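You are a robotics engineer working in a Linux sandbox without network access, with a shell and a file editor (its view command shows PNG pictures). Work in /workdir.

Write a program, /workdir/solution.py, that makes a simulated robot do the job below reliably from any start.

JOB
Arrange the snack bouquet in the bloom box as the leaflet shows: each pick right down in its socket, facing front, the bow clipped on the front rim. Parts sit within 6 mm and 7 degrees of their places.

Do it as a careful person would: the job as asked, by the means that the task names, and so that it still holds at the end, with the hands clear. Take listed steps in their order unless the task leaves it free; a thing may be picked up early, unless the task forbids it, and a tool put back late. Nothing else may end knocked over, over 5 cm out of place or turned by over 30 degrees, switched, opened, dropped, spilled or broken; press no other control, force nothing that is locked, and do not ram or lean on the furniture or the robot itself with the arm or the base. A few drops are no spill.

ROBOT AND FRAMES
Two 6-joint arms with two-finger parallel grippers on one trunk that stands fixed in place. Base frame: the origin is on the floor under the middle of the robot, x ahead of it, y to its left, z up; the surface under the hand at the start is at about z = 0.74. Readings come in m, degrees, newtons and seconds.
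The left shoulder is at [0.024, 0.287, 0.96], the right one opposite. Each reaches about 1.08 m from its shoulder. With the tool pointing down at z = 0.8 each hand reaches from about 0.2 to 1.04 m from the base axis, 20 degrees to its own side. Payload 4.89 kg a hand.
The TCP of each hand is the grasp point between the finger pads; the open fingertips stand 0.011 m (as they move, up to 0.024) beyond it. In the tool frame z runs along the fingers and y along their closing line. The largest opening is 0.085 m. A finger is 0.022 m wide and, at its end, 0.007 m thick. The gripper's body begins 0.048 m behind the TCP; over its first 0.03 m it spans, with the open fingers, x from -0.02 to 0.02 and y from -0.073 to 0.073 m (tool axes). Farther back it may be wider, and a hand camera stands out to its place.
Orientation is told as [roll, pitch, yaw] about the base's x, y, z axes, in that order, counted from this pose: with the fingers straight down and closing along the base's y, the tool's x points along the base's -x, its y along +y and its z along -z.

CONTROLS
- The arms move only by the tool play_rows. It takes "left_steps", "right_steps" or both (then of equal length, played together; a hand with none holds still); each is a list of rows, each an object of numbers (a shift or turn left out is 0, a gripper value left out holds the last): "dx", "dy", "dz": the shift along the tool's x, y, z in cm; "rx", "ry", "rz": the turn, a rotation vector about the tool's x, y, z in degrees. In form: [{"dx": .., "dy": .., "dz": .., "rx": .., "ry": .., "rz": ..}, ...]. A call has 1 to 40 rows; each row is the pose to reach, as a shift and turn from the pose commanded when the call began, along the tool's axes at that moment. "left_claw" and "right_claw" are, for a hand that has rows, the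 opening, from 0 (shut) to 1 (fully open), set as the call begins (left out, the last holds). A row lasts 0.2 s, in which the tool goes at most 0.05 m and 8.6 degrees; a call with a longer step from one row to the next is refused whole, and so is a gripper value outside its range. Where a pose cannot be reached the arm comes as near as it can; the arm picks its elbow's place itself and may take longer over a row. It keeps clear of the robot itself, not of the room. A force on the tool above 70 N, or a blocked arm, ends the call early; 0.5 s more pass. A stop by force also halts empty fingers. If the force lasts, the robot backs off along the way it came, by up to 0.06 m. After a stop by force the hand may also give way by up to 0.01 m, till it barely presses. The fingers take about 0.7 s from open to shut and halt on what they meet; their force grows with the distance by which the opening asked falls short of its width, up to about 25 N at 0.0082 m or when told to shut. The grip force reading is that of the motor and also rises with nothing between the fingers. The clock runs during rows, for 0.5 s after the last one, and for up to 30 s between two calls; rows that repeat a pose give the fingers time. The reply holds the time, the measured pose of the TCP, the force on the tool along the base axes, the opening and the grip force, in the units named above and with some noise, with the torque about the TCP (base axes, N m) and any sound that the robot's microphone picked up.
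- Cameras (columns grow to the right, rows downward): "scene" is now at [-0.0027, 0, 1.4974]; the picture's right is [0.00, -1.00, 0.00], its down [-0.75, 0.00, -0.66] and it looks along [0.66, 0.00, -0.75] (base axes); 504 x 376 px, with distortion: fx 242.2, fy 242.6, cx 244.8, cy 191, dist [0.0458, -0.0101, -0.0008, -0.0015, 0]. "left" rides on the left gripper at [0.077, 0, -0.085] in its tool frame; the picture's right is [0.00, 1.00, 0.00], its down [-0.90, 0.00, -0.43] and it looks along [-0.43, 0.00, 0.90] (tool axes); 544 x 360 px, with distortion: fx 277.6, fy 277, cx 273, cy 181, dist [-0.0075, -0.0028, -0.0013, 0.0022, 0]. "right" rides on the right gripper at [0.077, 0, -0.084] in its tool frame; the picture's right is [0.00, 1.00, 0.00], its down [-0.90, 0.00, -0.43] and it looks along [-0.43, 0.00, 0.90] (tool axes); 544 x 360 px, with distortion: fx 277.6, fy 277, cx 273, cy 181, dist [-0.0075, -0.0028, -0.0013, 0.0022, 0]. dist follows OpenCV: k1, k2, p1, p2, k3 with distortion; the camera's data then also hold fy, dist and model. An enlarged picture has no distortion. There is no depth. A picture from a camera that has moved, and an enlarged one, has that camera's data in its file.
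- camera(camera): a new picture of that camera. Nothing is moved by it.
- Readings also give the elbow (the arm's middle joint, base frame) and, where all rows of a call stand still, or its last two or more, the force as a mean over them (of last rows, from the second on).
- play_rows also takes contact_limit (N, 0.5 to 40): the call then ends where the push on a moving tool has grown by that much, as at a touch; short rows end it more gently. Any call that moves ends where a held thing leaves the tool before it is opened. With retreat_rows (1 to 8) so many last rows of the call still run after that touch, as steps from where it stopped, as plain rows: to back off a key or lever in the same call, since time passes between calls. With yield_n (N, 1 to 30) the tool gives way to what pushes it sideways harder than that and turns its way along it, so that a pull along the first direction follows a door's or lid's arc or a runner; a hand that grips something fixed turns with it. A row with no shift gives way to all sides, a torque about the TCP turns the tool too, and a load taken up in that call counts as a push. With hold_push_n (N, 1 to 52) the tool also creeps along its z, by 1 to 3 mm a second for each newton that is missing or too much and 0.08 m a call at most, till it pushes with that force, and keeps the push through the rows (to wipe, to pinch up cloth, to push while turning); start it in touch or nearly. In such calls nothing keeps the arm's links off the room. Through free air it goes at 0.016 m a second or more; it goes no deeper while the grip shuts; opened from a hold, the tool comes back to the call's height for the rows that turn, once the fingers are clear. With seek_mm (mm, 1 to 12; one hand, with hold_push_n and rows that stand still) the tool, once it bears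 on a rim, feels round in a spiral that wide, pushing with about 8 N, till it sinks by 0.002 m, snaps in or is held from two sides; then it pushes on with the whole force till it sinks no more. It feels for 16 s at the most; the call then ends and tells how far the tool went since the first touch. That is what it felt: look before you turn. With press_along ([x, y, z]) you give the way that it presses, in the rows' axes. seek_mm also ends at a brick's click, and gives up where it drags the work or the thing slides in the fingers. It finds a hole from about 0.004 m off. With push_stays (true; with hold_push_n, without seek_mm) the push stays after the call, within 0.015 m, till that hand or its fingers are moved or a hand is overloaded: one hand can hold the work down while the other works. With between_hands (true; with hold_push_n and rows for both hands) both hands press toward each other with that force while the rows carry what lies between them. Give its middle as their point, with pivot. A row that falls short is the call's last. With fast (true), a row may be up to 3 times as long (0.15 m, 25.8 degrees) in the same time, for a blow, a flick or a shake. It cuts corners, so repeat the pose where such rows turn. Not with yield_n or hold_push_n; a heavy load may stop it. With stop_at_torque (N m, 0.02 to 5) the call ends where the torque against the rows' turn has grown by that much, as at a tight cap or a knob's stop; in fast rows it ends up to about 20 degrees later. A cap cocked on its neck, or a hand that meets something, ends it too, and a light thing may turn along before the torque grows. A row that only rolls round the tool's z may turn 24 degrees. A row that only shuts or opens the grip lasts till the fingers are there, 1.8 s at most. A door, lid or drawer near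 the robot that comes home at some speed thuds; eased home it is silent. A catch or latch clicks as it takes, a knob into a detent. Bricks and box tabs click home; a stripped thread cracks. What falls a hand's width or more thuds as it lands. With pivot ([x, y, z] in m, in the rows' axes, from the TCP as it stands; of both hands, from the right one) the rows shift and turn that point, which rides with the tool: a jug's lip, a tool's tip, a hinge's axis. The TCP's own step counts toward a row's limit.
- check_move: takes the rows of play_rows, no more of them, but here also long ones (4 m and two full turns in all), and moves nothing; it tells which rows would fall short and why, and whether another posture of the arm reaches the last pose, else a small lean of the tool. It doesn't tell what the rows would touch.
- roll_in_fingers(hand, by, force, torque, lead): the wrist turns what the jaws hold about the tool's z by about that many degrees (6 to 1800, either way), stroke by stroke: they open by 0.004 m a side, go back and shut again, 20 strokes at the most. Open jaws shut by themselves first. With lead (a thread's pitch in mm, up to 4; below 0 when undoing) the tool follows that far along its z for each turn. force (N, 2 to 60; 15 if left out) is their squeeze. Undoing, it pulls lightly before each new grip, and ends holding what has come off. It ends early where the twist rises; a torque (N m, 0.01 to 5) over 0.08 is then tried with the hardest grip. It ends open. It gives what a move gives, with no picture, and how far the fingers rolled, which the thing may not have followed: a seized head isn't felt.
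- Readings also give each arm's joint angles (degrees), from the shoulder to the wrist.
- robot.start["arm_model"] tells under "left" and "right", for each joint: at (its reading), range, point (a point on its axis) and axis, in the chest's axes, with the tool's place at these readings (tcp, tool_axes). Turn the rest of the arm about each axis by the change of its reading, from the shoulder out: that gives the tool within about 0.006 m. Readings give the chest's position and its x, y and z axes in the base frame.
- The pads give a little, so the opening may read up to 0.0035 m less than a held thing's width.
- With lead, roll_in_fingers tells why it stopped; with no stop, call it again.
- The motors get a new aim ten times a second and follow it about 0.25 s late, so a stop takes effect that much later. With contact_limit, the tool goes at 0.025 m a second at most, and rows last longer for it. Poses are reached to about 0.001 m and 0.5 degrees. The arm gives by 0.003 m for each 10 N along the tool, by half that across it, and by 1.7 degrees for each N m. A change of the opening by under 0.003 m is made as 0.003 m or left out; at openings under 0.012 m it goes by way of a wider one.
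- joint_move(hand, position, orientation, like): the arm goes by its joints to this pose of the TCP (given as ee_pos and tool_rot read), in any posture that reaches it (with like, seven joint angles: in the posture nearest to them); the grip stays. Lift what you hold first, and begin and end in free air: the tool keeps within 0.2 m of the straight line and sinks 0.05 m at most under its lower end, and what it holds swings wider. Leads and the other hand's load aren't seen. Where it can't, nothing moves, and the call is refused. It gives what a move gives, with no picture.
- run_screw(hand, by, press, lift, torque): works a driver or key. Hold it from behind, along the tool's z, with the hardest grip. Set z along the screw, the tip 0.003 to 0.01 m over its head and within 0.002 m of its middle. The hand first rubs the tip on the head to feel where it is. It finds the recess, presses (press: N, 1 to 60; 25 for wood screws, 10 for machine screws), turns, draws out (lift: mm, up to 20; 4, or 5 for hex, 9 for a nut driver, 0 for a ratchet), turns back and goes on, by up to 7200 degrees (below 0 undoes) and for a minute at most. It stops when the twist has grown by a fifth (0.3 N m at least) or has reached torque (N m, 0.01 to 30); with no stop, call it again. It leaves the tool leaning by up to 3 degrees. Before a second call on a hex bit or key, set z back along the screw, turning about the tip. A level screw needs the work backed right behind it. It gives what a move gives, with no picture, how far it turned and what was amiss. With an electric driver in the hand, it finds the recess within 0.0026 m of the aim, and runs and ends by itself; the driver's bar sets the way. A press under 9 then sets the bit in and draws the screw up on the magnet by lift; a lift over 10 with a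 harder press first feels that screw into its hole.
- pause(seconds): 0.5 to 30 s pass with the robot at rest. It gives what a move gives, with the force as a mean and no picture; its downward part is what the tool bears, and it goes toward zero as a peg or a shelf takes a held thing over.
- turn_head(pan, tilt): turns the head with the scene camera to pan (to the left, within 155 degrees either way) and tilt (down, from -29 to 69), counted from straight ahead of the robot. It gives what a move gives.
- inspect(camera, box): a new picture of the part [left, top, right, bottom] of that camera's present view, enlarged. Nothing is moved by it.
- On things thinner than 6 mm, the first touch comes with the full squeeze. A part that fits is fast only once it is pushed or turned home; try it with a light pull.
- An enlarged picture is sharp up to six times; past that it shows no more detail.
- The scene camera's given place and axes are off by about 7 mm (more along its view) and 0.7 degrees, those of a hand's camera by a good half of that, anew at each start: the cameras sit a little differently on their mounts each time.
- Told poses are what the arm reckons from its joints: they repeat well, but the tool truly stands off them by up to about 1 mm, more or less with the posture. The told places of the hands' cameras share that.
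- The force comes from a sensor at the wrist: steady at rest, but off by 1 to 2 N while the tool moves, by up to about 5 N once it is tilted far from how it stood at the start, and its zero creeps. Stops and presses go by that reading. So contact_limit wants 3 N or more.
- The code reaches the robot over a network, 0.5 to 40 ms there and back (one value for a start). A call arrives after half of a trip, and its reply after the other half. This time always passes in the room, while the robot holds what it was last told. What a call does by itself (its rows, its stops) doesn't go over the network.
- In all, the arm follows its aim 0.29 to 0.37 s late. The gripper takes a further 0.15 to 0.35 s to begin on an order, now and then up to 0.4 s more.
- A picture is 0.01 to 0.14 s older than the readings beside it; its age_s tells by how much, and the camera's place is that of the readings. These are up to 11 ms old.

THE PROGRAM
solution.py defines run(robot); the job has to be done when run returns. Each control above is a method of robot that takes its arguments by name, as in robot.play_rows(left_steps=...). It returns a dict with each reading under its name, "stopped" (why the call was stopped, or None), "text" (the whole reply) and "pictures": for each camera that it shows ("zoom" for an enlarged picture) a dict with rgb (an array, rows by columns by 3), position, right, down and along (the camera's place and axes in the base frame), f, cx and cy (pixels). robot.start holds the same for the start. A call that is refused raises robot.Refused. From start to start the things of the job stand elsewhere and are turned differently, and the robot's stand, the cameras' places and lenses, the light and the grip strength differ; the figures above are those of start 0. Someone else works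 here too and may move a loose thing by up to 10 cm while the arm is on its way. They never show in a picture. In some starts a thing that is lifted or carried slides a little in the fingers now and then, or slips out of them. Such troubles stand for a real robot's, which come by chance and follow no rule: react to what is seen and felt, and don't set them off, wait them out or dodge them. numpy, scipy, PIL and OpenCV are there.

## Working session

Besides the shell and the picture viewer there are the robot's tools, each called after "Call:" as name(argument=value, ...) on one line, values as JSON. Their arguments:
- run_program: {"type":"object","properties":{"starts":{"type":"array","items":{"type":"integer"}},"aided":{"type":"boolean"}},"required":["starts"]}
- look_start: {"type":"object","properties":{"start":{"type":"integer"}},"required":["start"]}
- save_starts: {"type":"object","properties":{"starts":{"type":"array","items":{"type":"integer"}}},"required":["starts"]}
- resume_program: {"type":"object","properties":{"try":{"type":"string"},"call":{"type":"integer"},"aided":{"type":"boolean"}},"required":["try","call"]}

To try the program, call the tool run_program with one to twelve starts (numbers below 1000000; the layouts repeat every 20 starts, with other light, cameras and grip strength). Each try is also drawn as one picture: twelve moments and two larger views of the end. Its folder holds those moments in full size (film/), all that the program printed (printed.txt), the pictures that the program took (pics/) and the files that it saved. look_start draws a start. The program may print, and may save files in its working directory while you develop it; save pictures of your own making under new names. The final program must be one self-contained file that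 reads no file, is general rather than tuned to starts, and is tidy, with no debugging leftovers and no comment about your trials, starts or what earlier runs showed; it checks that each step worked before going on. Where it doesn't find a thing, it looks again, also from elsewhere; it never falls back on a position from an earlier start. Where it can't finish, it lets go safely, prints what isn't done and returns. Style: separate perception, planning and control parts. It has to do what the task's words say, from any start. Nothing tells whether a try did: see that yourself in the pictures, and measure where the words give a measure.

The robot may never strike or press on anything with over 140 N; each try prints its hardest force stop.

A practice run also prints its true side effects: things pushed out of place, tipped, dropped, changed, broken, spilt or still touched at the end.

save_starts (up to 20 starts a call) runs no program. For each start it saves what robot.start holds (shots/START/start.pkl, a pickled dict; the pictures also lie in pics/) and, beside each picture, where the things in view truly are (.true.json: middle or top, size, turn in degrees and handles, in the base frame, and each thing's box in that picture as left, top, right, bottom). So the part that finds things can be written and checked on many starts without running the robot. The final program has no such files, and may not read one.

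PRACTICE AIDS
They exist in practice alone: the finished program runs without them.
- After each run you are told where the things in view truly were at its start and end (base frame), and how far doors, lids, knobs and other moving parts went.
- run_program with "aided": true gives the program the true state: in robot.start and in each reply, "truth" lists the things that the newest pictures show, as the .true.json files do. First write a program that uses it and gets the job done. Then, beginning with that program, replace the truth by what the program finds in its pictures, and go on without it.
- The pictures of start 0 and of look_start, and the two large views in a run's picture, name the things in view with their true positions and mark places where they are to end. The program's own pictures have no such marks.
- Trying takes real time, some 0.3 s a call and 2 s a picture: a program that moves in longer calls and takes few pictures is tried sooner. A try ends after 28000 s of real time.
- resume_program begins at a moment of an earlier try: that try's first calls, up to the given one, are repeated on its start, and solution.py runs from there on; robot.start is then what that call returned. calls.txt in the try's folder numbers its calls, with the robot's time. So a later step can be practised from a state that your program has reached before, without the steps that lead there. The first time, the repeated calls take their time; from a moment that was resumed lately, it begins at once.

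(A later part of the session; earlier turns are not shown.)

Call:
run_program(starts=[0,2,3,9,11,12,14,16], aided=true)

```text
start 0: the program ran to its end; ended at 402 s after 180 calls; force stops 0; side effects: none; picture: runs/016_start0/film.png
truly, at the start (base frame, m): bloom box middle [0.691, -0.006, 0.774], turned 39.0 degrees; pink daisy pick middle [0.834, -0.244, 0.801], turned -31.0 degrees; white daisy pick middle [0.783, -0.143, 0.801], turned -31.0 degrees; white daisy pick middle [0.865, -0.192, 0.801], turned -31.0 degrees; pink daisy pick middle [0.814, -0.092, 0.801], turned -31.0 degrees; owl pick middle [0.848, -0.035, 0.828], turned -31.0 degrees; greeting pick middle [0.899, -0.136, 0.823], turned -31.0 degrees; owl pick middle [0.93, -0.085, 0.828], turned -31.0 degrees; coconut pick middle [0.422, 0.168, 0.837], turned -73.0 degrees; wafer pick middle [0.479, 0.186, 0.848], turned -73.0 degrees; wafer pick middle [0.507, 0.094, 0.848], turned -73.0 degrees; coconut pick middle [0.437, 0.039, 0.763], turned 55.0 degrees; money pick middle [0.54, 0.205, 0.874], turned -73.0 degrees; money pick middle [0.569, 0.113, 0.874], turned -73.0 degrees; money pick middle [0.597, 0.223, 0.874], turned -73.0 degrees; clip-on bow middle [0.752, -0.193, 0.786], turned -31.0 degrees
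truly, at the end (base frame, m): bloom box middle [0.71, -0.031, 0.774], turned 39.0 degrees; pink daisy pick middle [0.834, -0.244, 0.801], turned -31.0 degrees; white daisy pick middle [0.784, -0.143, 0.801], turned -31.0 degrees; white daisy pick middle [0.865, -0.193, 0.801], turned -31.0 degrees; pink daisy pick middle [0.815, -0.092, 0.801], turned -31.0 degrees; owl pick middle [0.849, -0.036, 0.828], turned -31.0 degrees; greeting pick middle [0.9, -0.137, 0.823], turned -31.0 degrees; owl pick middle [0.931, -0.086, 0.828], turned -31.0 degrees; coconut pick middle [0.422, 0.168, 0.837], turned -73.0 degrees; wafer pick middle [0.479, 0.186, 0.848], turned -73.0 degrees; wafer pick middle [0.507, 0.094, 0.848], turned -73.0 degrees; coconut pick middle [0.437, 0.039, 0.763], turned 55.0 degrees; money pick middle [0.54, 0.205, 0.874], turned -73.0 degrees; money pick middle [0.569, 0.113, 0.874], turned -73.0 degrees; money pick middle [0.597, 0.223, 0.874], turned -73.0 degrees; clip-on bow middle [0.479, -0.081, 0.75], turned 90.0 degrees
Traceback (most recent call last):
  File "solution.py", line 1704, in run
    job.audit()
    ~~~~~~~~~^^
  File "solution.py", line 1655, in g
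    try: r = f(*a, **k)
             ~^^^^^^^^^
  File "solution.py", line 1397, in audit
    self.locate(box, views, 0)
    ~~~~~~~~~~~^^^^^^^^^^^^^^^
  File "solution.py", line 1293, in locate
    raise Moved(stand)
<run_path>.Moved: the bloom box is not where it was
END [] cpu 24.768460411000003

start 2: the program ran to its end; ended at 301 s after 138 calls; force stops 1, the hardest at 100 N; side effects: bq box is still touched; bq bow is still touched; picture: runs/016_start2/film.png
truly, at the start (base frame, m): bloom box middle [0.561, -0.045, 0.774], turned -62.0 degrees; pink daisy pick middle [0.545, -0.305, 0.801], turned -104.0 degrees; white daisy pick middle [0.627, -0.227, 0.801], turned -104.0 degrees; white daisy pick middle [0.629, -0.319, 0.762], turned 17.0 degrees; pink daisy pick middle [0.677, -0.23, 0.762], turned 158.0 degrees; owl pick middle [0.749, -0.258, 0.828], turned -104.0 degrees; greeting pick middle [0.667, -0.336, 0.823], turned -104.0 degrees; owl pick middle [0.725, -0.351, 0.828], turned -104.0 degrees; coconut pick middle [0.429, 0.215, 0.837], turned -86.0 degrees; wafer pick middle [0.489, 0.218, 0.848], turned -86.0 degrees; wafer pick middle [0.495, 0.123, 0.848], turned -86.0 degrees; coconut pick middle [0.435, 0.119, 0.837], turned -86.0 degrees; money pick middle [0.553, 0.222, 0.874], turned -86.0 degrees; money pick middle [0.559, 0.126, 0.874], turned -86.0 degrees; money pick middle [0.613, 0.226, 0.874], turned -86.0 degrees; clip-on bow middle [0.571, -0.212, 0.786], turned -104.0 degrees
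truly, at the end (base frame, m): bloom box middle [0.363, -0.032, 0.803], turned 5.0 degrees; pink daisy pick middle [0.545, -0.305, 0.801], turned -104.0 degrees; white daisy pick middle [0.628, -0.227, 0.801], turned -104.0 degrees; white daisy pick middle [0.629, -0.319, 0.762], turned 17.0 degrees; pink daisy pick middle [0.677, -0.23, 0.762], turned 158.0 degrees; owl pick middle [0.749, -0.258, 0.828], turned -104.0 degrees; greeting pick middle [0.667, -0.336, 0.823], turned -104.0 degrees; owl pick middle [0.725, -0.351, 0.828], turned -104.0 degrees; coconut pick middle [0.429, 0.22, 0.837], turned -88.0 degrees; wafer pick middle [0.489, 0.222, 0.848], turned -88.0 degrees; wafer pick middle [0.492, 0.126, 0.848], turned -88.0 degrees; coconut pick middle [0.432, 0.124, 0.837], turned -88.0 degrees; money pick middle [0.553, 0.224, 0.874], turned -88.0 degrees; money pick middle [0.556, 0.128, 0.874], turned -88.0 degrees; money pick middle [0.612, 0.226, 0.874], turned -88.0 degrees; clip-on bow middle [0.369, -0.041, 0.865], turned 9.0 degrees
Traceback (most recent call last):
  File "solution.py", line 1702, in run
    job.place(*[e for e in job.empty_seats(LEAFLET) if e[0] is kind][0]); _dump()
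    ~~~~~~~~~^^^^^^^^^^^^^^^^^^^^^^^^^^^^^^^^^^^^^^^^^^^^^^^^^^^^^^^^^^^
  File "solution.py", line 1655, in g
    try: r = f(*a, **k)
             ~^^^^^^^^^
  File "solution.py", line 1588, in place
    self.lay_down(part.carrier, part)
    ~~~~~~~~~~~~~^^^^^^^^^^^^^^^^^^^^
  File "solution.py", line 1655, in g
    try: r = f(*a, **k)
             ~^^^^^^^^^
  File "solution.py", line 1533, in lay_down
    self.move(hand, tool)
    ~~~~~~~~~^^^^^^^^^^^^
  File "solution.py", line 1178, in move
    hand.swing(q, 0.8 if world.load(hand) else 1.0)
    ~~~~~~~~~~^^^^^^^^^^^^^^^^^^^^^^^^^^^^^^^^^^^^^
  File "solution.py", line 1135, in swing
    self.play(self.arm.tool(start + np.outer(call + speeds.cumsum() / speeds.sum(), q - start) / calls))
    ~~~~~~~~~^^^^^^^^^^^^^^^^^^^^^^^^^^^^^^^^^^^^^^^^^^^^^^^^^^^^^^^^^^^^^^^^^^^^^^^^^^^^^^^^^^^^^^^^^^^
  File "solution.py", line 1119, in play
    raise Trouble(why)
<run_path>.Trouble: stopped in row 6 (right hand): the force on the tool passed its limit at 100 N (the readings are from after the stop); the commanded pose is now the measured one
END [] cpu 23.496292041

start 3: the program ran to its end; ended at 309 s after 137 calls; force stops 0; side effects: bq bow is still touched; picture: runs/016_start3/film.png
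truly, at the start (base frame, m): bloom box middle [0.668, -0.049, 0.774], turned -117.0 degrees; pink daisy pick middle [0.584, -0.402, 0.801], turned -98.0 degrees; white daisy pick middle [0.657, -0.316, 0.801], turned -98.0 degrees; white daisy pick middle [0.644, -0.411, 0.801], turned -98.0 degrees; pink daisy pick middle [0.71, -0.335, 0.762], turned -124.0 degrees; owl pick middle [0.782, -0.333, 0.828], turned -98.0 degrees; greeting pick middle [0.709, -0.42, 0.823], turned -98.0 degrees; owl pick middle [0.768, -0.428, 0.828], turned -98.0 degrees; coconut pick middle [0.538, 0.271, 0.757], turned 147.0 degrees; wafer pick middle [0.574, 0.226, 0.848], turned -86.0 degrees; wafer pick middle [0.58, 0.13, 0.848], turned -86.0 degrees; coconut pick middle [0.521, 0.126, 0.837], turned -86.0 degrees; money pick middle [0.638, 0.23, 0.874], turned -86.0 degrees; money pick middle [0.644, 0.134, 0.874], turned -86.0 degrees; money pick middle [0.698, 0.234, 0.874], turned -86.0 degrees; clip-on bow middle [0.599, -0.307, 0.786], turned -98.0 degrees
truly, at the end (base frame, m): bloom box middle [0.464, -0.036, 0.776], turned -126.0 degrees; pink daisy pick middle [0.584, -0.402, 0.801], turned -98.0 degrees; white daisy pick middle [0.657, -0.316, 0.801], turned -98.0 degrees; white daisy pick middle [0.644, -0.411, 0.801], turned -98.0 degrees; pink daisy pick middle [0.71, -0.335, 0.762], turned -124.0 degrees; owl pick middle [0.782, -0.333, 0.828], turned -98.0 degrees; greeting pick middle [0.709, -0.42, 0.823], turned -98.0 degrees; owl pick middle [0.768, -0.428, 0.828], turned -98.0 degrees; coconut pick middle [0.538, 0.271, 0.757], turned 147.0 degrees; wafer pick middle [0.574, 0.226, 0.848], turned -86.0 degrees; wafer pick middle [0.58, 0.13,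 0.848], turned -86.0 degrees; coconut pick middle [0.521, 0.126, 0.837], turned -86.0 degrees; money pick middle [0.638, 0.23, 0.874], turned -86.0 degrees; money pick middle [0.644, 0.134, 0.874], turned -86.0 degrees; money pick middle [0.698, 0.234, 0.874], turned -86.0 degrees; clip-on bow middle [0.416, 0.001, 0.809], turned -126.0 degrees
Traceback (most recent call last):
  File "solution.py", line 1702, in run
    job.place(*[e for e in job.empty_seats(LEAFLET) if e[0] is kind][0]); _dump()
    ~~~~~~~~~^^^^^^^^^^^^^^^^^^^^^^^^^^^^^^^^^^^^^^^^^^^^^^^^^^^^^^^^^^^
  File "solution.py", line 1655, in g
    try: r = f(*a, **k)
             ~^^^^^^^^^
  File "solution.py", line 1588, in place
    self.lay_down(part.carrier, part)
    ~~~~~~~~~~~~~^^^^^^^^^^^^^^^^^^^^
  File "solution.py", line 1655, in g
    try: r = f(*a, **k)
             ~^^^^^^^^^
  File "solution.py", line 1533, in lay_down
    self.move(hand, tool)
    ~~~~~~~~~^^^^^^^^^^^^
  File "solution.py", line 1180, in move
    raise Trouble(f"the {hand.side} hand did not get where it was sent")
<run_path>.Trouble: the right hand did not get where it was sent
END [] cpu 22.831611518

start 9: the program ran to its end; ended at 639 s after 254 calls; force stops 0; side effects: none; picture: runs/016_start9/film.png
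truly, at the start (base frame, m): bloom box middle [0.692, -0.078, 0.774], turned -137.0 degrees; pink daisy pick middle [0.529, -0.372, 0.762], turned 102.0 degrees; white daisy pick middle [0.593, -0.303, 0.801], turned -100.0 degrees; white daisy pick middle [0.577, -0.397, 0.801], turned -100.0 degrees; pink daisy pick middle [0.631, -0.316, 0.762], turned 167.0 degrees; owl pick middle [0.717, -0.324, 0.828], turned -100.0 degrees; greeting pick middle [0.641, -0.409, 0.823], turned -100.0 degrees; owl pick middle [0.7, -0.419, 0.828], turned -100.0 degrees; coconut pick middle [0.587, 0.211, 0.754], turned 42.0 degrees; wafer pick middle [0.703, 0.202, 0.848], turned -97.0 degrees; wafer pick middle [0.691, 0.106, 0.848], turned -97.0 degrees; coconut pick middle [0.632, 0.114, 0.837], turned -97.0 degrees; money pick middle [0.766, 0.194, 0.874], turned -97.0 degrees; money pick middle [0.755, 0.099, 0.874], turned -97.0 degrees; money pick middle [0.826, 0.187, 0.874], turned -97.0 degrees; clip-on bow middle [0.536, -0.292, 0.786], turned -100.0 degrees
truly, at the end (base frame, m): bloom box middle [0.486, -0.047, 0.774], turned -150.0 degrees; pink daisy pick middle [0.529, -0.372, 0.762], turned 102.0 degrees; white daisy pick middle [0.593, -0.303, 0.801], turned -100.0 degrees; white daisy pick middle [0.577, -0.397, 0.801], turned -100.0 degrees; pink daisy pick middle [0.631, -0.316, 0.762], turned 167.0 degrees; owl pick middle [0.717, -0.324, 0.828], turned -100.0 degrees; greeting pick middle [0.641, -0.409, 0.823], turned -100.0 degrees; owl pick middle [0.7, -0.419, 0.828], turned -100.0 degrees; coconut pick middle [0.575, -0.003, 0.852], turned -150.0 degrees; wafer pick middle [0.703, 0.202, 0.848], turned -97.0 degrees; wafer pick middle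 [0.691, 0.106, 0.848], turned -97.0 degrees; coconut pick middle [0.632, 0.114, 0.837], turned -97.0 degrees; money pick middle [0.766, 0.194, 0.874], turned -97.0 degrees; money pick middle [0.755, 0.099, 0.874], turned -97.0 degrees; money pick middle [0.826, 0.187, 0.874], turned -97.0 degrees; clip-on bow middle [0.456, 0.006, 0.797], turned -149.0 degrees
Traceback (most recent call last):
  File "solution.py", line 1704, in run
    job.audit()
    ~~~~~~~~~^^
  File "solution.py", line 1655, in g
    try: r = f(*a, **k)
             ~^^^^^^^^^
  File "solution.py", line 1397, in audit
    self.locate(box, views, 0)
    ~~~~~~~~~~~^^^^^^^^^^^^^^^
  File "solution.py", line 1293, in locate
    raise Moved(stand)
<run_path>.Moved: the bloom box is not where it was
END ['coconut'] cpu 50.531886111

start 11: the program ran to its end; ended at 314 s after 143 calls; force stops 0; side effects: none; picture: runs/016_start11/film.png
truly, at the start (base frame, m): bloom box middle [0.604, -0.064, 0.774], turned -38.0 degrees; pink daisy pick middle [0.568, -0.462, 0.801], turned -64.0 degrees; white daisy pick middle [0.575, -0.351, 0.771], turned -46.0 degrees; white daisy pick middle [0.622, -0.436, 0.801], turned -64.0 degrees; pink daisy pick middle [0.633, -0.323, 0.801], turned -64.0 degrees; owl pick middle [0.692, -0.294, 0.828], turned -64.0 degrees; greeting pick middle [0.681, -0.406, 0.823], turned -64.0 degrees; owl pick middle [0.734, -0.38, 0.828], turned -64.0 degrees; coconut pick middle [0.573, 0.222, 0.837], turned -99.0 degrees; wafer pick middle [0.632, 0.213, 0.848], turned -99.0 degrees; wafer pick middle [0.617, 0.118, 0.848], turned -99.0 degrees; coconut pick middle [0.558, 0.127, 0.837], turned -99.0 degrees; money pick middle [0.695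, 0.203, 0.874], turned -99.0 degrees; money pick middle [0.68, 0.108, 0.874], turned -99.0 degrees; money pick middle [0.754, 0.193, 0.874], turned -99.0 degrees; clip-on bow middle [0.526, -0.376, 0.786], turned -64.0 degrees
truly, at the end (base frame, m): bloom box middle [0.495, -0.061, 0.774], turned -47.0 degrees; pink daisy pick middle [0.568, -0.462, 0.801], turned -64.0 degrees; white daisy pick middle [0.576, -0.35, 0.771], turned -46.0 degrees; white daisy pick middle [0.622, -0.436, 0.801], turned -64.0 degrees; pink daisy pick middle [0.633, -0.323, 0.801], turned -64.0 degrees; owl pick middle [0.692, -0.294, 0.828], turned -64.0 degrees; greeting pick middle [0.681, -0.406, 0.823], turned -64.0 degrees; owl pick middle [0.734, -0.38, 0.828], turned -64.0 degrees; coconut pick middle [0.573, 0.222, 0.837], turned -99.0 degrees; wafer pick middle [0.632, 0.213, 0.848], turned -99.0 degrees; wafer pick middle [0.617, 0.118, 0.848], turned -99.0 degrees; coconut pick middle [0.558, 0.127, 0.837], turned -99.0 degrees; money pick middle [0.695, 0.203, 0.874], turned -99.0 degrees; money pick middle [0.68, 0.108, 0.874], turned -99.0 degrees; money pick middle [0.754, 0.193, 0.874], turned -99.0 degrees; clip-on bow middle [0.397, 0.114, 0.75], turned -123.0 degrees
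Traceback (most recent call last):
  File "solution.py", line 1704, in run
    job.audit()
    ~~~~~~~~~^^
  File "solution.py", line 1655, in g
    try: r = f(*a, **k)
             ~^^^^^^^^^
  File "solution.py", line 1397, in audit
    self.locate(box, views, 0)
    ~~~~~~~~~~~^^^^^^^^^^^^^^^
  File "solution.py", line 1293, in locate
    raise Moved(stand)
<run_path>.Moved: the bloom box is not where it was
END [] cpu 19.607270744

start 12: the program ran to its end; ended at 699 s after 299 calls; force stops 0; side effects: none; picture: runs/016_start12/film.png
truly, at the start (base frame, m): bloom box middle [0.571, -0.023, 0.774], turned 139.0 degrees; pink daisy pick middle [0.466, -0.261, 0.748], turned 172.0 degrees; white daisy pick middle [0.573, -0.191, 0.801], turned -98.0 degrees; white daisy pick middle [0.559, -0.286, 0.801], turned -98.0 degrees; pink daisy pick middle [0.632, -0.2, 0.801], turned -98.0 degrees; owl pick middle [0.697, -0.209, 0.828], turned -98.0 degrees; greeting pick middle [0.624, -0.295, 0.823], turned -98.0 degrees; owl pick middle [0.683, -0.304, 0.828], turned -98.0 degrees; coconut pick middle [0.501, 0.216, 0.761], turned 81.0 degrees; wafer pick middle [0.589, 0.243, 0.848], turned -88.0 degrees; wafer pick middle [0.592, 0.147, 0.848], turned -88.0 degrees; coconut pick middle [0.532, 0.145, 0.837], turned -88.0 degrees; money pick middle [0.653, 0.245, 0.874], turned -88.0 degrees; money pick middle [0.656, 0.149, 0.874], turned -88.0 degrees; money pick middle [0.713, 0.247, 0.874], turned -88.0 degrees; clip-on bow middle [0.515, -0.182, 0.786], turned -98.0 degrees
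truly, at the end (base frame, m): bloom box middle [0.337, -0.036, 0.774], turned 125.0 degrees; pink daisy pick middle [0.417, -0.07, 0.821], turned 126.0 degrees; white daisy pick middle [0.564, -0.21, 0.801], turned -94.0 degrees; white daisy pick middle [0.558, -0.306, 0.801], turned -94.0 degrees; pink daisy pick middle [0.624, -0.214, 0.801], turned -94.0 degrees; owl pick middle [0.689, -0.218, 0.828], turned -94.0 degrees; greeting pick middle [0.623, -0.31, 0.823], turned -94.0 degrees; owl pick middle [0.683, -0.314, 0.828], turned -94.0 degrees; coconut pick middle [0.389, -0.122, 0.852], turned 123.0 degrees; wafer pick middle [0.589, 0.243, 0.848], turned -88.0 degrees; wafer pick middle [0.592, 0.147, 0.848], turned -88.0 degrees; coconut pick middle [0.532, 0.145, 0.837], turned -88.0 degrees; money pick middle [0.653, 0.245, 0.874], turned -88.0 degrees; money pick middle [0.655, 0.151, 0.874], turned -88.0 degrees; money pick middle [0.713, 0.247, 0.874], turned -88.0 degrees; clip-on bow middle [0.386, 0.001, 0.807], turned 125.0 degrees
Traceback (most recent call last):
  File "solution.py", line 1704, in run
    job.audit()
    ~~~~~~~~~^^
  File "solution.py", line 1655, in g
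    try: r = f(*a, **k)
             ~^^^^^^^^^
  File "solution.py", line 1397, in audit
    self.locate(box, views, 0)
    ~~~~~~~~~~~^^^^^^^^^^^^^^^
  File "solution.py", line 1293, in locate
    raise Moved(stand)
<run_path>.Moved: the bloom box is not where it was
END ['pink daisy', 'coconut'] cpu 43.127888694

start 14: the program ran to its end; ended at 812 s after 315 calls; force stops 0; side effects: none; picture: runs/016_start14/film.png
truly, at the start (base frame, m): bloom box middle [0.63, 0.051, 0.774], turned 66.0 degrees; pink daisy pick middle [0.612, -0.321, 0.801], turned -90.0 degrees; white daisy pick middle [0.672, -0.225, 0.801], turned -90.0 degrees; white daisy pick middle [0.65, -0.316, 0.762], turned -160.0 degrees; pink daisy pick middle [0.732, -0.225, 0.801], turned -90.0 degrees; owl pick middle [0.798, -0.225, 0.828], turned -90.0 degrees; greeting pick middle [0.738, -0.321, 0.823], turned -90.0 degrees; owl pick middle [0.797, -0.321, 0.828], turned -90.0 degrees; coconut pick middle [0.531, 0.386, 0.747], turned 21.0 degrees; wafer pick middle [0.64, 0.364, 0.848], turned -85.0 degrees; wafer pick middle [0.648, 0.268, 0.848], turned -85.0 degrees; coconut pick middle [0.59, 0.204, 0.747], turned -90.0 degrees; money pick middle [0.703, 0.369, 0.874], turned -85.0 degrees; money pick middle [0.712, 0.273, 0.874], turned -85.0 degrees; money pick middle [0.763, 0.374, 0.874], turned -85.0 degrees; clip-on bow middle [0.613, -0.225, 0.786], turned -90.0 degrees
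truly, at the end (base frame, m): bloom box middle [0.699, 0.038, 0.774], turned 78.0 degrees; pink daisy pick middle [0.612, -0.321, 0.801], turned -90.0 degrees; white daisy pick middle [0.672, -0.225, 0.801], turned -90.0 degrees; white daisy pick middle [0.651, -0.316, 0.762], turned -160.0 degrees; pink daisy pick middle [0.732, -0.225, 0.801], turned -90.0 degrees; owl pick middle [0.798, -0.225, 0.828], turned -90.0 degrees; greeting pick middle [0.738, -0.321, 0.823], turned -90.0 degrees; owl pick middle [0.797, -0.321, 0.828], turned -90.0 degrees; coconut pick middle [0.671, -0.059, 0.851], turned 80.0 degrees; wafer pick middle [0.64, 0.364, 0.848], turned -85.0 degrees; wafer pick middle [0.648, 0.268, 0.848], turned -85.0 degrees; coconut pick middle [0.59, 0.2, 0.747], turned -85.0 degrees; money pick middle [0.703, 0.369, 0.874], turned -85.0 degrees; money pick middle [0.712, 0.273, 0.874], turned -85.0 degrees; money pick middle [0.763, 0.374, 0.874], turned -85.0 degrees; clip-on bow middle [0.413, -0.002, 0.751], turned -59.0 degrees
END ['coconut'] cpu 69.114094428

start 16: the program ran to its end; ended at 499 s after 218 calls; force stops 0; side effects: none; picture: runs/016_start16/film.png
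truly, at the start (base frame, m): bloom box middle [0.582, 0.036, 0.774], turned -18.0 degrees; pink daisy pick middle [0.446, -0.289, 0.801], turned -75.0 degrees; white daisy pick middle [0.479, -0.181, 0.801], turned -75.0 degrees; white daisy pick middle [0.504, -0.274, 0.801], turned -75.0 degrees; pink daisy pick middle [0.553, -0.161, 0.771], turned 112.0 degrees; owl pick middle [0.601, -0.148, 0.828], turned -75.0 degrees; greeting pick middle [0.568, -0.256, 0.823], turned -75.0 degrees; owl pick middle [0.626, -0.241, 0.828], turned -75.0 degrees; coconut pick middle [0.591, 0.324, 0.76], turned 133.0 degrees; wafer pick middle [0.576, 0.279, 0.848], turned -82.0 degrees; wafer pick middle [0.59, 0.184, 0.848], turned -82.0 degrees; coconut pick middle [0.531, 0.175, 0.837], turned -82.0 degrees; money pick middle [0.64, 0.288, 0.874], turned -82.0 degrees; money pick middle [0.653, 0.193, 0.874], turned -82.0 degrees; money pick middle [0.699, 0.296, 0.874], turned -82.0 degrees; clip-on bow middle [0.422, -0.196, 0.786], turned -75.0 degrees
truly, at the end (base frame, m): bloom box middle [0.379, -0.086, 0.774], turned 2.0 degrees; pink daisy pick middle [0.446, -0.289, 0.801], turned -75.0 degrees; white daisy pick middle [0.479, -0.181, 0.801], turned -75.0 degrees; white daisy pick middle [0.504, -0.274, 0.801], turned -75.0 degrees; pink daisy pick middle [0.553, -0.161, 0.771], turned 112.0 degrees; owl pick middle [0.601, -0.148, 0.828], turned -75.0 degrees; greeting pick middle [0.568, -0.256, 0.823], turned -75.0 degrees; owl pick middle [0.626, -0.241, 0.828], turned -75.0 degrees; coconut pick middle [0.28, -0.082, 0.852], turned 4.0 degrees; wafer pick middle [0.576, 0.279, 0.848], turned -82.0 degrees; wafer pick middle [0.59, 0.184, 0.848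], turned -82.0 degrees; coconut pick middle [0.531, 0.175, 0.837], turned -82.0 degrees; money pick middle [0.64, 0.288, 0.874], turned -82.0 degrees; money pick middle [0.653, 0.193, 0.874], turned -82.0 degrees; money pick middle [0.699, 0.296, 0.874], turned -82.0 degrees; clip-on bow middle [0.382, -0.147, 0.795], turned 2.0 degrees
Traceback (most recent call last):
  File "solution.py", line 1704, in run
    job.audit()
    ~~~~~~~~~^^
  File "solution.py", line 1655, in g
    try: r = f(*a, **k)
             ~^^^^^^^^^
  File "solution.py", line 1397, in audit
    self.locate(box, views, 0)
    ~~~~~~~~~~~^^^^^^^^^^^^^^^
  File "solution.py", line 1293, in locate
    raise Moved(stand)
<run_path>.Moved: the bloom box is not where it was
END ['coconut'] cpu 29.753998087
```

```bash
cd /workdir
for s in 2 9 12; do echo == $s; sed -n '/place bow/,$p' runs/016_start$s/log.txt | grep -v 'route\|EXC' | head -22 | cut -c1-130; done
```

```text
== 2
  133 c60  place bow
  133 c60   take right bow
  144 c64    fit v26-26 -> Fit([ 651.86 -282.42  740.  ] -104.3 sh 0.91 n 134) 
  156 c68    closed right 56.599999999999994 22.9 [-0.4, -0.2, 3.2]
  159 c69   set_in right bow
  164 c71    gauge right bow
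  178 c79     fit v27-29 -> Fit([359.83 -45.39 822.99] -60.6 sh 0.28 n 74) 
  178 c79     fit v27-29 -> Fit([380.53 -38.84 831.08] -59.4 sh 0.56 n 146) 
  178 c79     fit v27-29 -> Fit([380.54 -38.74 830.99] -59.5 sh 0.56 n 145) 
  178 c79     fit v27-29 -> Fit([380.5  -38.81 831.11] -59.4 sh 0.57 n 147) 
  178 c79    gauge moved [-0.67  0.27  1.88] [1.11 0.3  0.94] gap 56.599999999999994
  187 c83    fit v30-30 -> Fit([560.87 -44.45 740.  ] -61.7 sh 0.97 n 132) 
  189 c85    fit v31-31 -> Fit([560.93 -44.2  740.  ] -61.7 sh 0.96 n 103) 
  200 c90    touch, left [0.36 0.98 4.39] F [-1.0, -0.3, 0.2] gap 0.0566
  204 c92    touch, left [-0.14  0.95 20.48] F [-0.5, -0.5, -0.8] gap 0.0566
  206 c93    touch, left [-0.34  0.68 17.88] F [0.5, -0.1, -1.4] gap 0.0566
bow: the bow did not go into its seat
  219 c97   closed right 56.599999999999994 22.2 [1.0, 0.3, -6.3]
  219 c97   set_in right bow
  221 c98    gauge right bow
  242 c109     fit v32-34 -> Fit([369.83 -43.53 830.46] -61.8 sh 0.40 n 77) 
  242 c109     fit v32-34 -> Fit([382.   -39.26 829.61] -66.6 sh 0.62 n 195) 
== 9
  429 c160  place bow
  429 c160   take right bow
  435 c163    fit v59-59 -> Fit([ 621.44 -356.57  740.  ] -100.3 sh 0.88 n 156) 
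  447 c167    closed right 56.800000000000004 34.4 [-0.8, 0.4, 3.9]
  450 c168   set_in right bow
  455 c170    gauge right bow
  466 c176     fit v60-62 -> Fit([449.97   9.06 830.35] -120.4 sh 0.40 n 88) 
  466 c176     fit v60-62 -> Fit([460.15  -0.17 832.4 ] -119.5 sh 0.73 n 215) 
  466 c176     fit v60-62 -> Fit([458.15   1.41 827.49] -119.4 sh 0.49 n 131) 
  466 c176     fit v60-62 -> Fit([460.22  -0.21 832.46] -119.8 sh 0.73 n 207) 
  466 c176    gauge moved [-0.44  0.33  2.42] [0.59 1.39 0.05] gap 56.800000000000004
  478 c181    fit v63-63 -> Fit([692.39 -78.4  740.  ] -137.3 sh 0.91 n 463) 
  482 c184    fit v64-64 -> Fit([692.17 -78.6  740.  ] -137.4 sh 0.80 n 83) 
  493 c189    touch, left [1.68 0.4  5.56] F [-0.4, 4.4, 0.8] gap 0.0568
bow: the bow did not go into its seat
  499 c192   closed right 56.800000000000004 34.6 [-0.2, 0.1, 0.1]
  499 c192   set_in right bow
  503 c194    gauge right bow
  512 c199     fit v65-67 -> Fit([451.59   1.42 836.5 ] -149.6 sh 0.30 n 82) 
  512 c199     fit v65-67 -> Fit([460.04  -0.75 829.59] -148.0 sh 0.79 n 202) 
  512 c199     fit v65-67 -> Fit([460.05  -0.77 829.5 ] -148.0 sh 0.79 n 202) 
  512 c199     fit v65-67 -> Fit([460.05  -0.74 829.59] -147.9 sh 0.80 n 203) 
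== 12
  434 c174  place bow
  434 c174   take right bow
  441 c178    fit v50-50 -> Fit([ 603.45 -243.23  740.  ] -98.2 sh 0.92 n 97) 
  452 c182    closed right 57.0 31.0 [0.3, -0.8, 2.2]
  456 c183   set_in right bow
  462 c186    gauge right bow
  474 c193     fit v51-53 -> Fit([380.44  -0.73 831.9 ] -149.0 sh 0.66 n 199) 
  474 c193     fit v51-53 -> Fit([380.48  -0.73 831.91] -149.0 sh 0.66 n 199) 
  474 c193     fit v51-53 -> Fit([380.47  -0.72 831.73] -149.0 sh 0.67 n 200) 
  474 c193     fit v51-53 -> Fit([380.44  -0.73 831.9 ] -148.9 sh 0.67 n 200) 
  474 c193    gauge moved [-0.25  0.32  2.1 ] [0.96 0.15 1.37] gap 57.0
  490 c199    fit v54-54 -> Fit([571.21 -22.14 740.  ] 138.5 sh 0.78 n 453) 
  494 c202    fit v55-55 -> Fit([570.98 -22.62 740.  ] 138.5 sh 0.80 n 274) 
  504 c207    touch, left [-0.69 -0.73  5.55] F [0.1, -0.5, 0.2] gap 0.057
bow: the bow did not go into its seat
  510 c210   closed right 57.0 30.5 [0.4, -1.0, -1.3]
  510 c210   set_in right bow
  517 c213    gauge right bow
  525 c219     fit v56-58 -> Fit([379.61  40.25 828.06] 91.0 sh 0.59 n 193) 
  525 c219     fit v56-58 -> Fit([379.73  40.19 827.69] 88.3 sh 0.64 n 209) 
  525 c219     fit v56-58 -> Fit([379.87  40.27 827.27] 88.3 sh 0.65 n 216) 
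  525 c219     fit v56-58 -> Fit([379.74  40.32 827.46] 88.5 sh 0.63 n 213) 
```

```bash
cd /workdir && for s in 0 2 3 9 11 12 14 16; do echo == $s; sed -n '/take_stock flower/,/place bow/p' runs/016_start$s/log.txt | grep 'find_lying\|^[a-z]\|lose\|plan_rescue\|gauge moved\|closed' | cut -c1-125 | uniq | head -14; done
```

```text
== 0
== 2
== 3
== 9
  112 c53   lose pink daisy
  112 c53   find_lying v20-22 pink daisy -> (<[ 621. -361.  770.] 166> 0.699) 
  133 c60   lose coconut
  133 c60   find_lying v23-25 coconut -> (<[645. 158. 739.] 45> 0.467) 
  156 c67     find_lying v26-28 pink daisy -> (<[ 580. -324.  755.] -59> 0.031) [3s]
  156 c67     lose pink daisy
pink daisy: the pink daisy is not where it lay
  173 c73    find_lying v29-31 pink daisy -> (<[ 620. -362.  769.] 167> 0.735) 
  195 c80     find_lying v32-34 pink daisy -> (<[ 582. -319.  732.] -61> 0.032) 
  195 c80     lose pink daisy
pink daisy: the pink daisy is not where it lay
  212 c86    find_lying v35-37 pink daisy -> (<[ 621. -362.  769.] 166> 0.736) 
  234 c93     find_lying v38-40 pink daisy -> (<[ 577. -317.  746.] -65> 0.032) 
  234 c93     lose pink daisy
== 11
== 12
  108 c52   lose pink daisy
  108 c52   find_lying v20-22 pink daisy -> (<[ 460. -306.  755.] 173> 0.701) 
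  130 c59   lose coconut
  130 c59   find_lying v23-25 coconut -> (<[419. 226. 777.] 82> 0.328) 
  150 c66     find_lying v26-28 pink daisy -> (<[ 460. -307.  754.] 173> 0.740) 
  150 c66    plan_rescue pink daisy -> (left <[ 0. 19. 32.] 0> 0.008 0.022) 
  180 c76    closed left 3.8 27.0 [0.2, 1.0, 0.4]
  203 c85    gauge moved [-1.47 -1.93 -1.06] [ 2.78 -0.59 -0.73] gap 3.8
  217 c90    closed right 10.200000000000001 30.3 [-4.9, 1.8, 1.2]
  250 c103    gauge moved [-0.11 -1.09 -0.33] [ 1.07 -0.56  0.41] gap 7.7
home 1.652098489542233 0.0014626288841907591
  307 c127     find_lying v38-40 coconut -> (<[419. 230. 765.] 82> 0.609) 
  307 c127    plan_rescue coconut -> (left <[ 0. 19. 32.] 0> 0.008 0.022) 
  326 c133    closed left 8.0 30.3 [0.0, 0.8, 0.1]
== 14
  109 c51   lose white daisy
  109 c51   find_lying v20-22 white daisy -> (<[ 666. -360.  768.] -160> 0.724) 
  128 c58   lose coconut
  128 c58   find_lying v23-25 coconut -> (<[558. 310. 740.] 19> 0.569) 
  128 c58   find_lying v23-25 coconut -> (<[507. 203. 739.] -88> 0.486) 
  150 c65     find_lying v26-28 white daisy -> (<[ 698. -326.  762.] 133> 0.296) 
  150 c65     lose white daisy
white daisy: the white daisy is not where it lay
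  169 c71    find_lying v29-31 white daisy -> (<[ 666. -360.  769.] -160> 0.735) 
  186 c77     find_lying v32-34 white daisy -> (<[ 698. -325.  766.] 133> 0.296) 
  186 c77     lose white daisy
white daisy: the white daisy is not where it lay
  204 c83    find_lying v35-37 white daisy -> (<[ 666. -360.  768.] -161> 0.733) 
  220 c89     find_lying v38-40 white daisy -> (<[ 676. -318.  748.] 169> 0.308) 
== 16
  124 c59   lose coconut
  124 c59   find_lying v23-25 coconut -> (<[529. 270. 782.] 132> 0.389) 
  150 c68     find_lying v26-28 coconut -> (<[541. 282. 797.] 133> 0.339) 
  150 c68    plan_rescue coconut -> (left <[ 0. 16.  7.] -90> 0.008 0.022) 
  166 c74    closed left 8.200000000000001 43.3 [-0.3, -0.1, 0.5]
  189 c83    gauge moved [ 0.08 -1.35  0.87] [-1.2  -0.31 -0.97] gap 8.200000000000001
  205 c88    closed right 13.899999999999999 42.4 [-0.4, -1.4, 1.9]
  227 c97    gauge moved [ 0.61 -1.23  0.82] [-0.69 -0.25 -0.35] gap 13.899999999999999
home 2.7621277112267038 0.0012893966029323203
```

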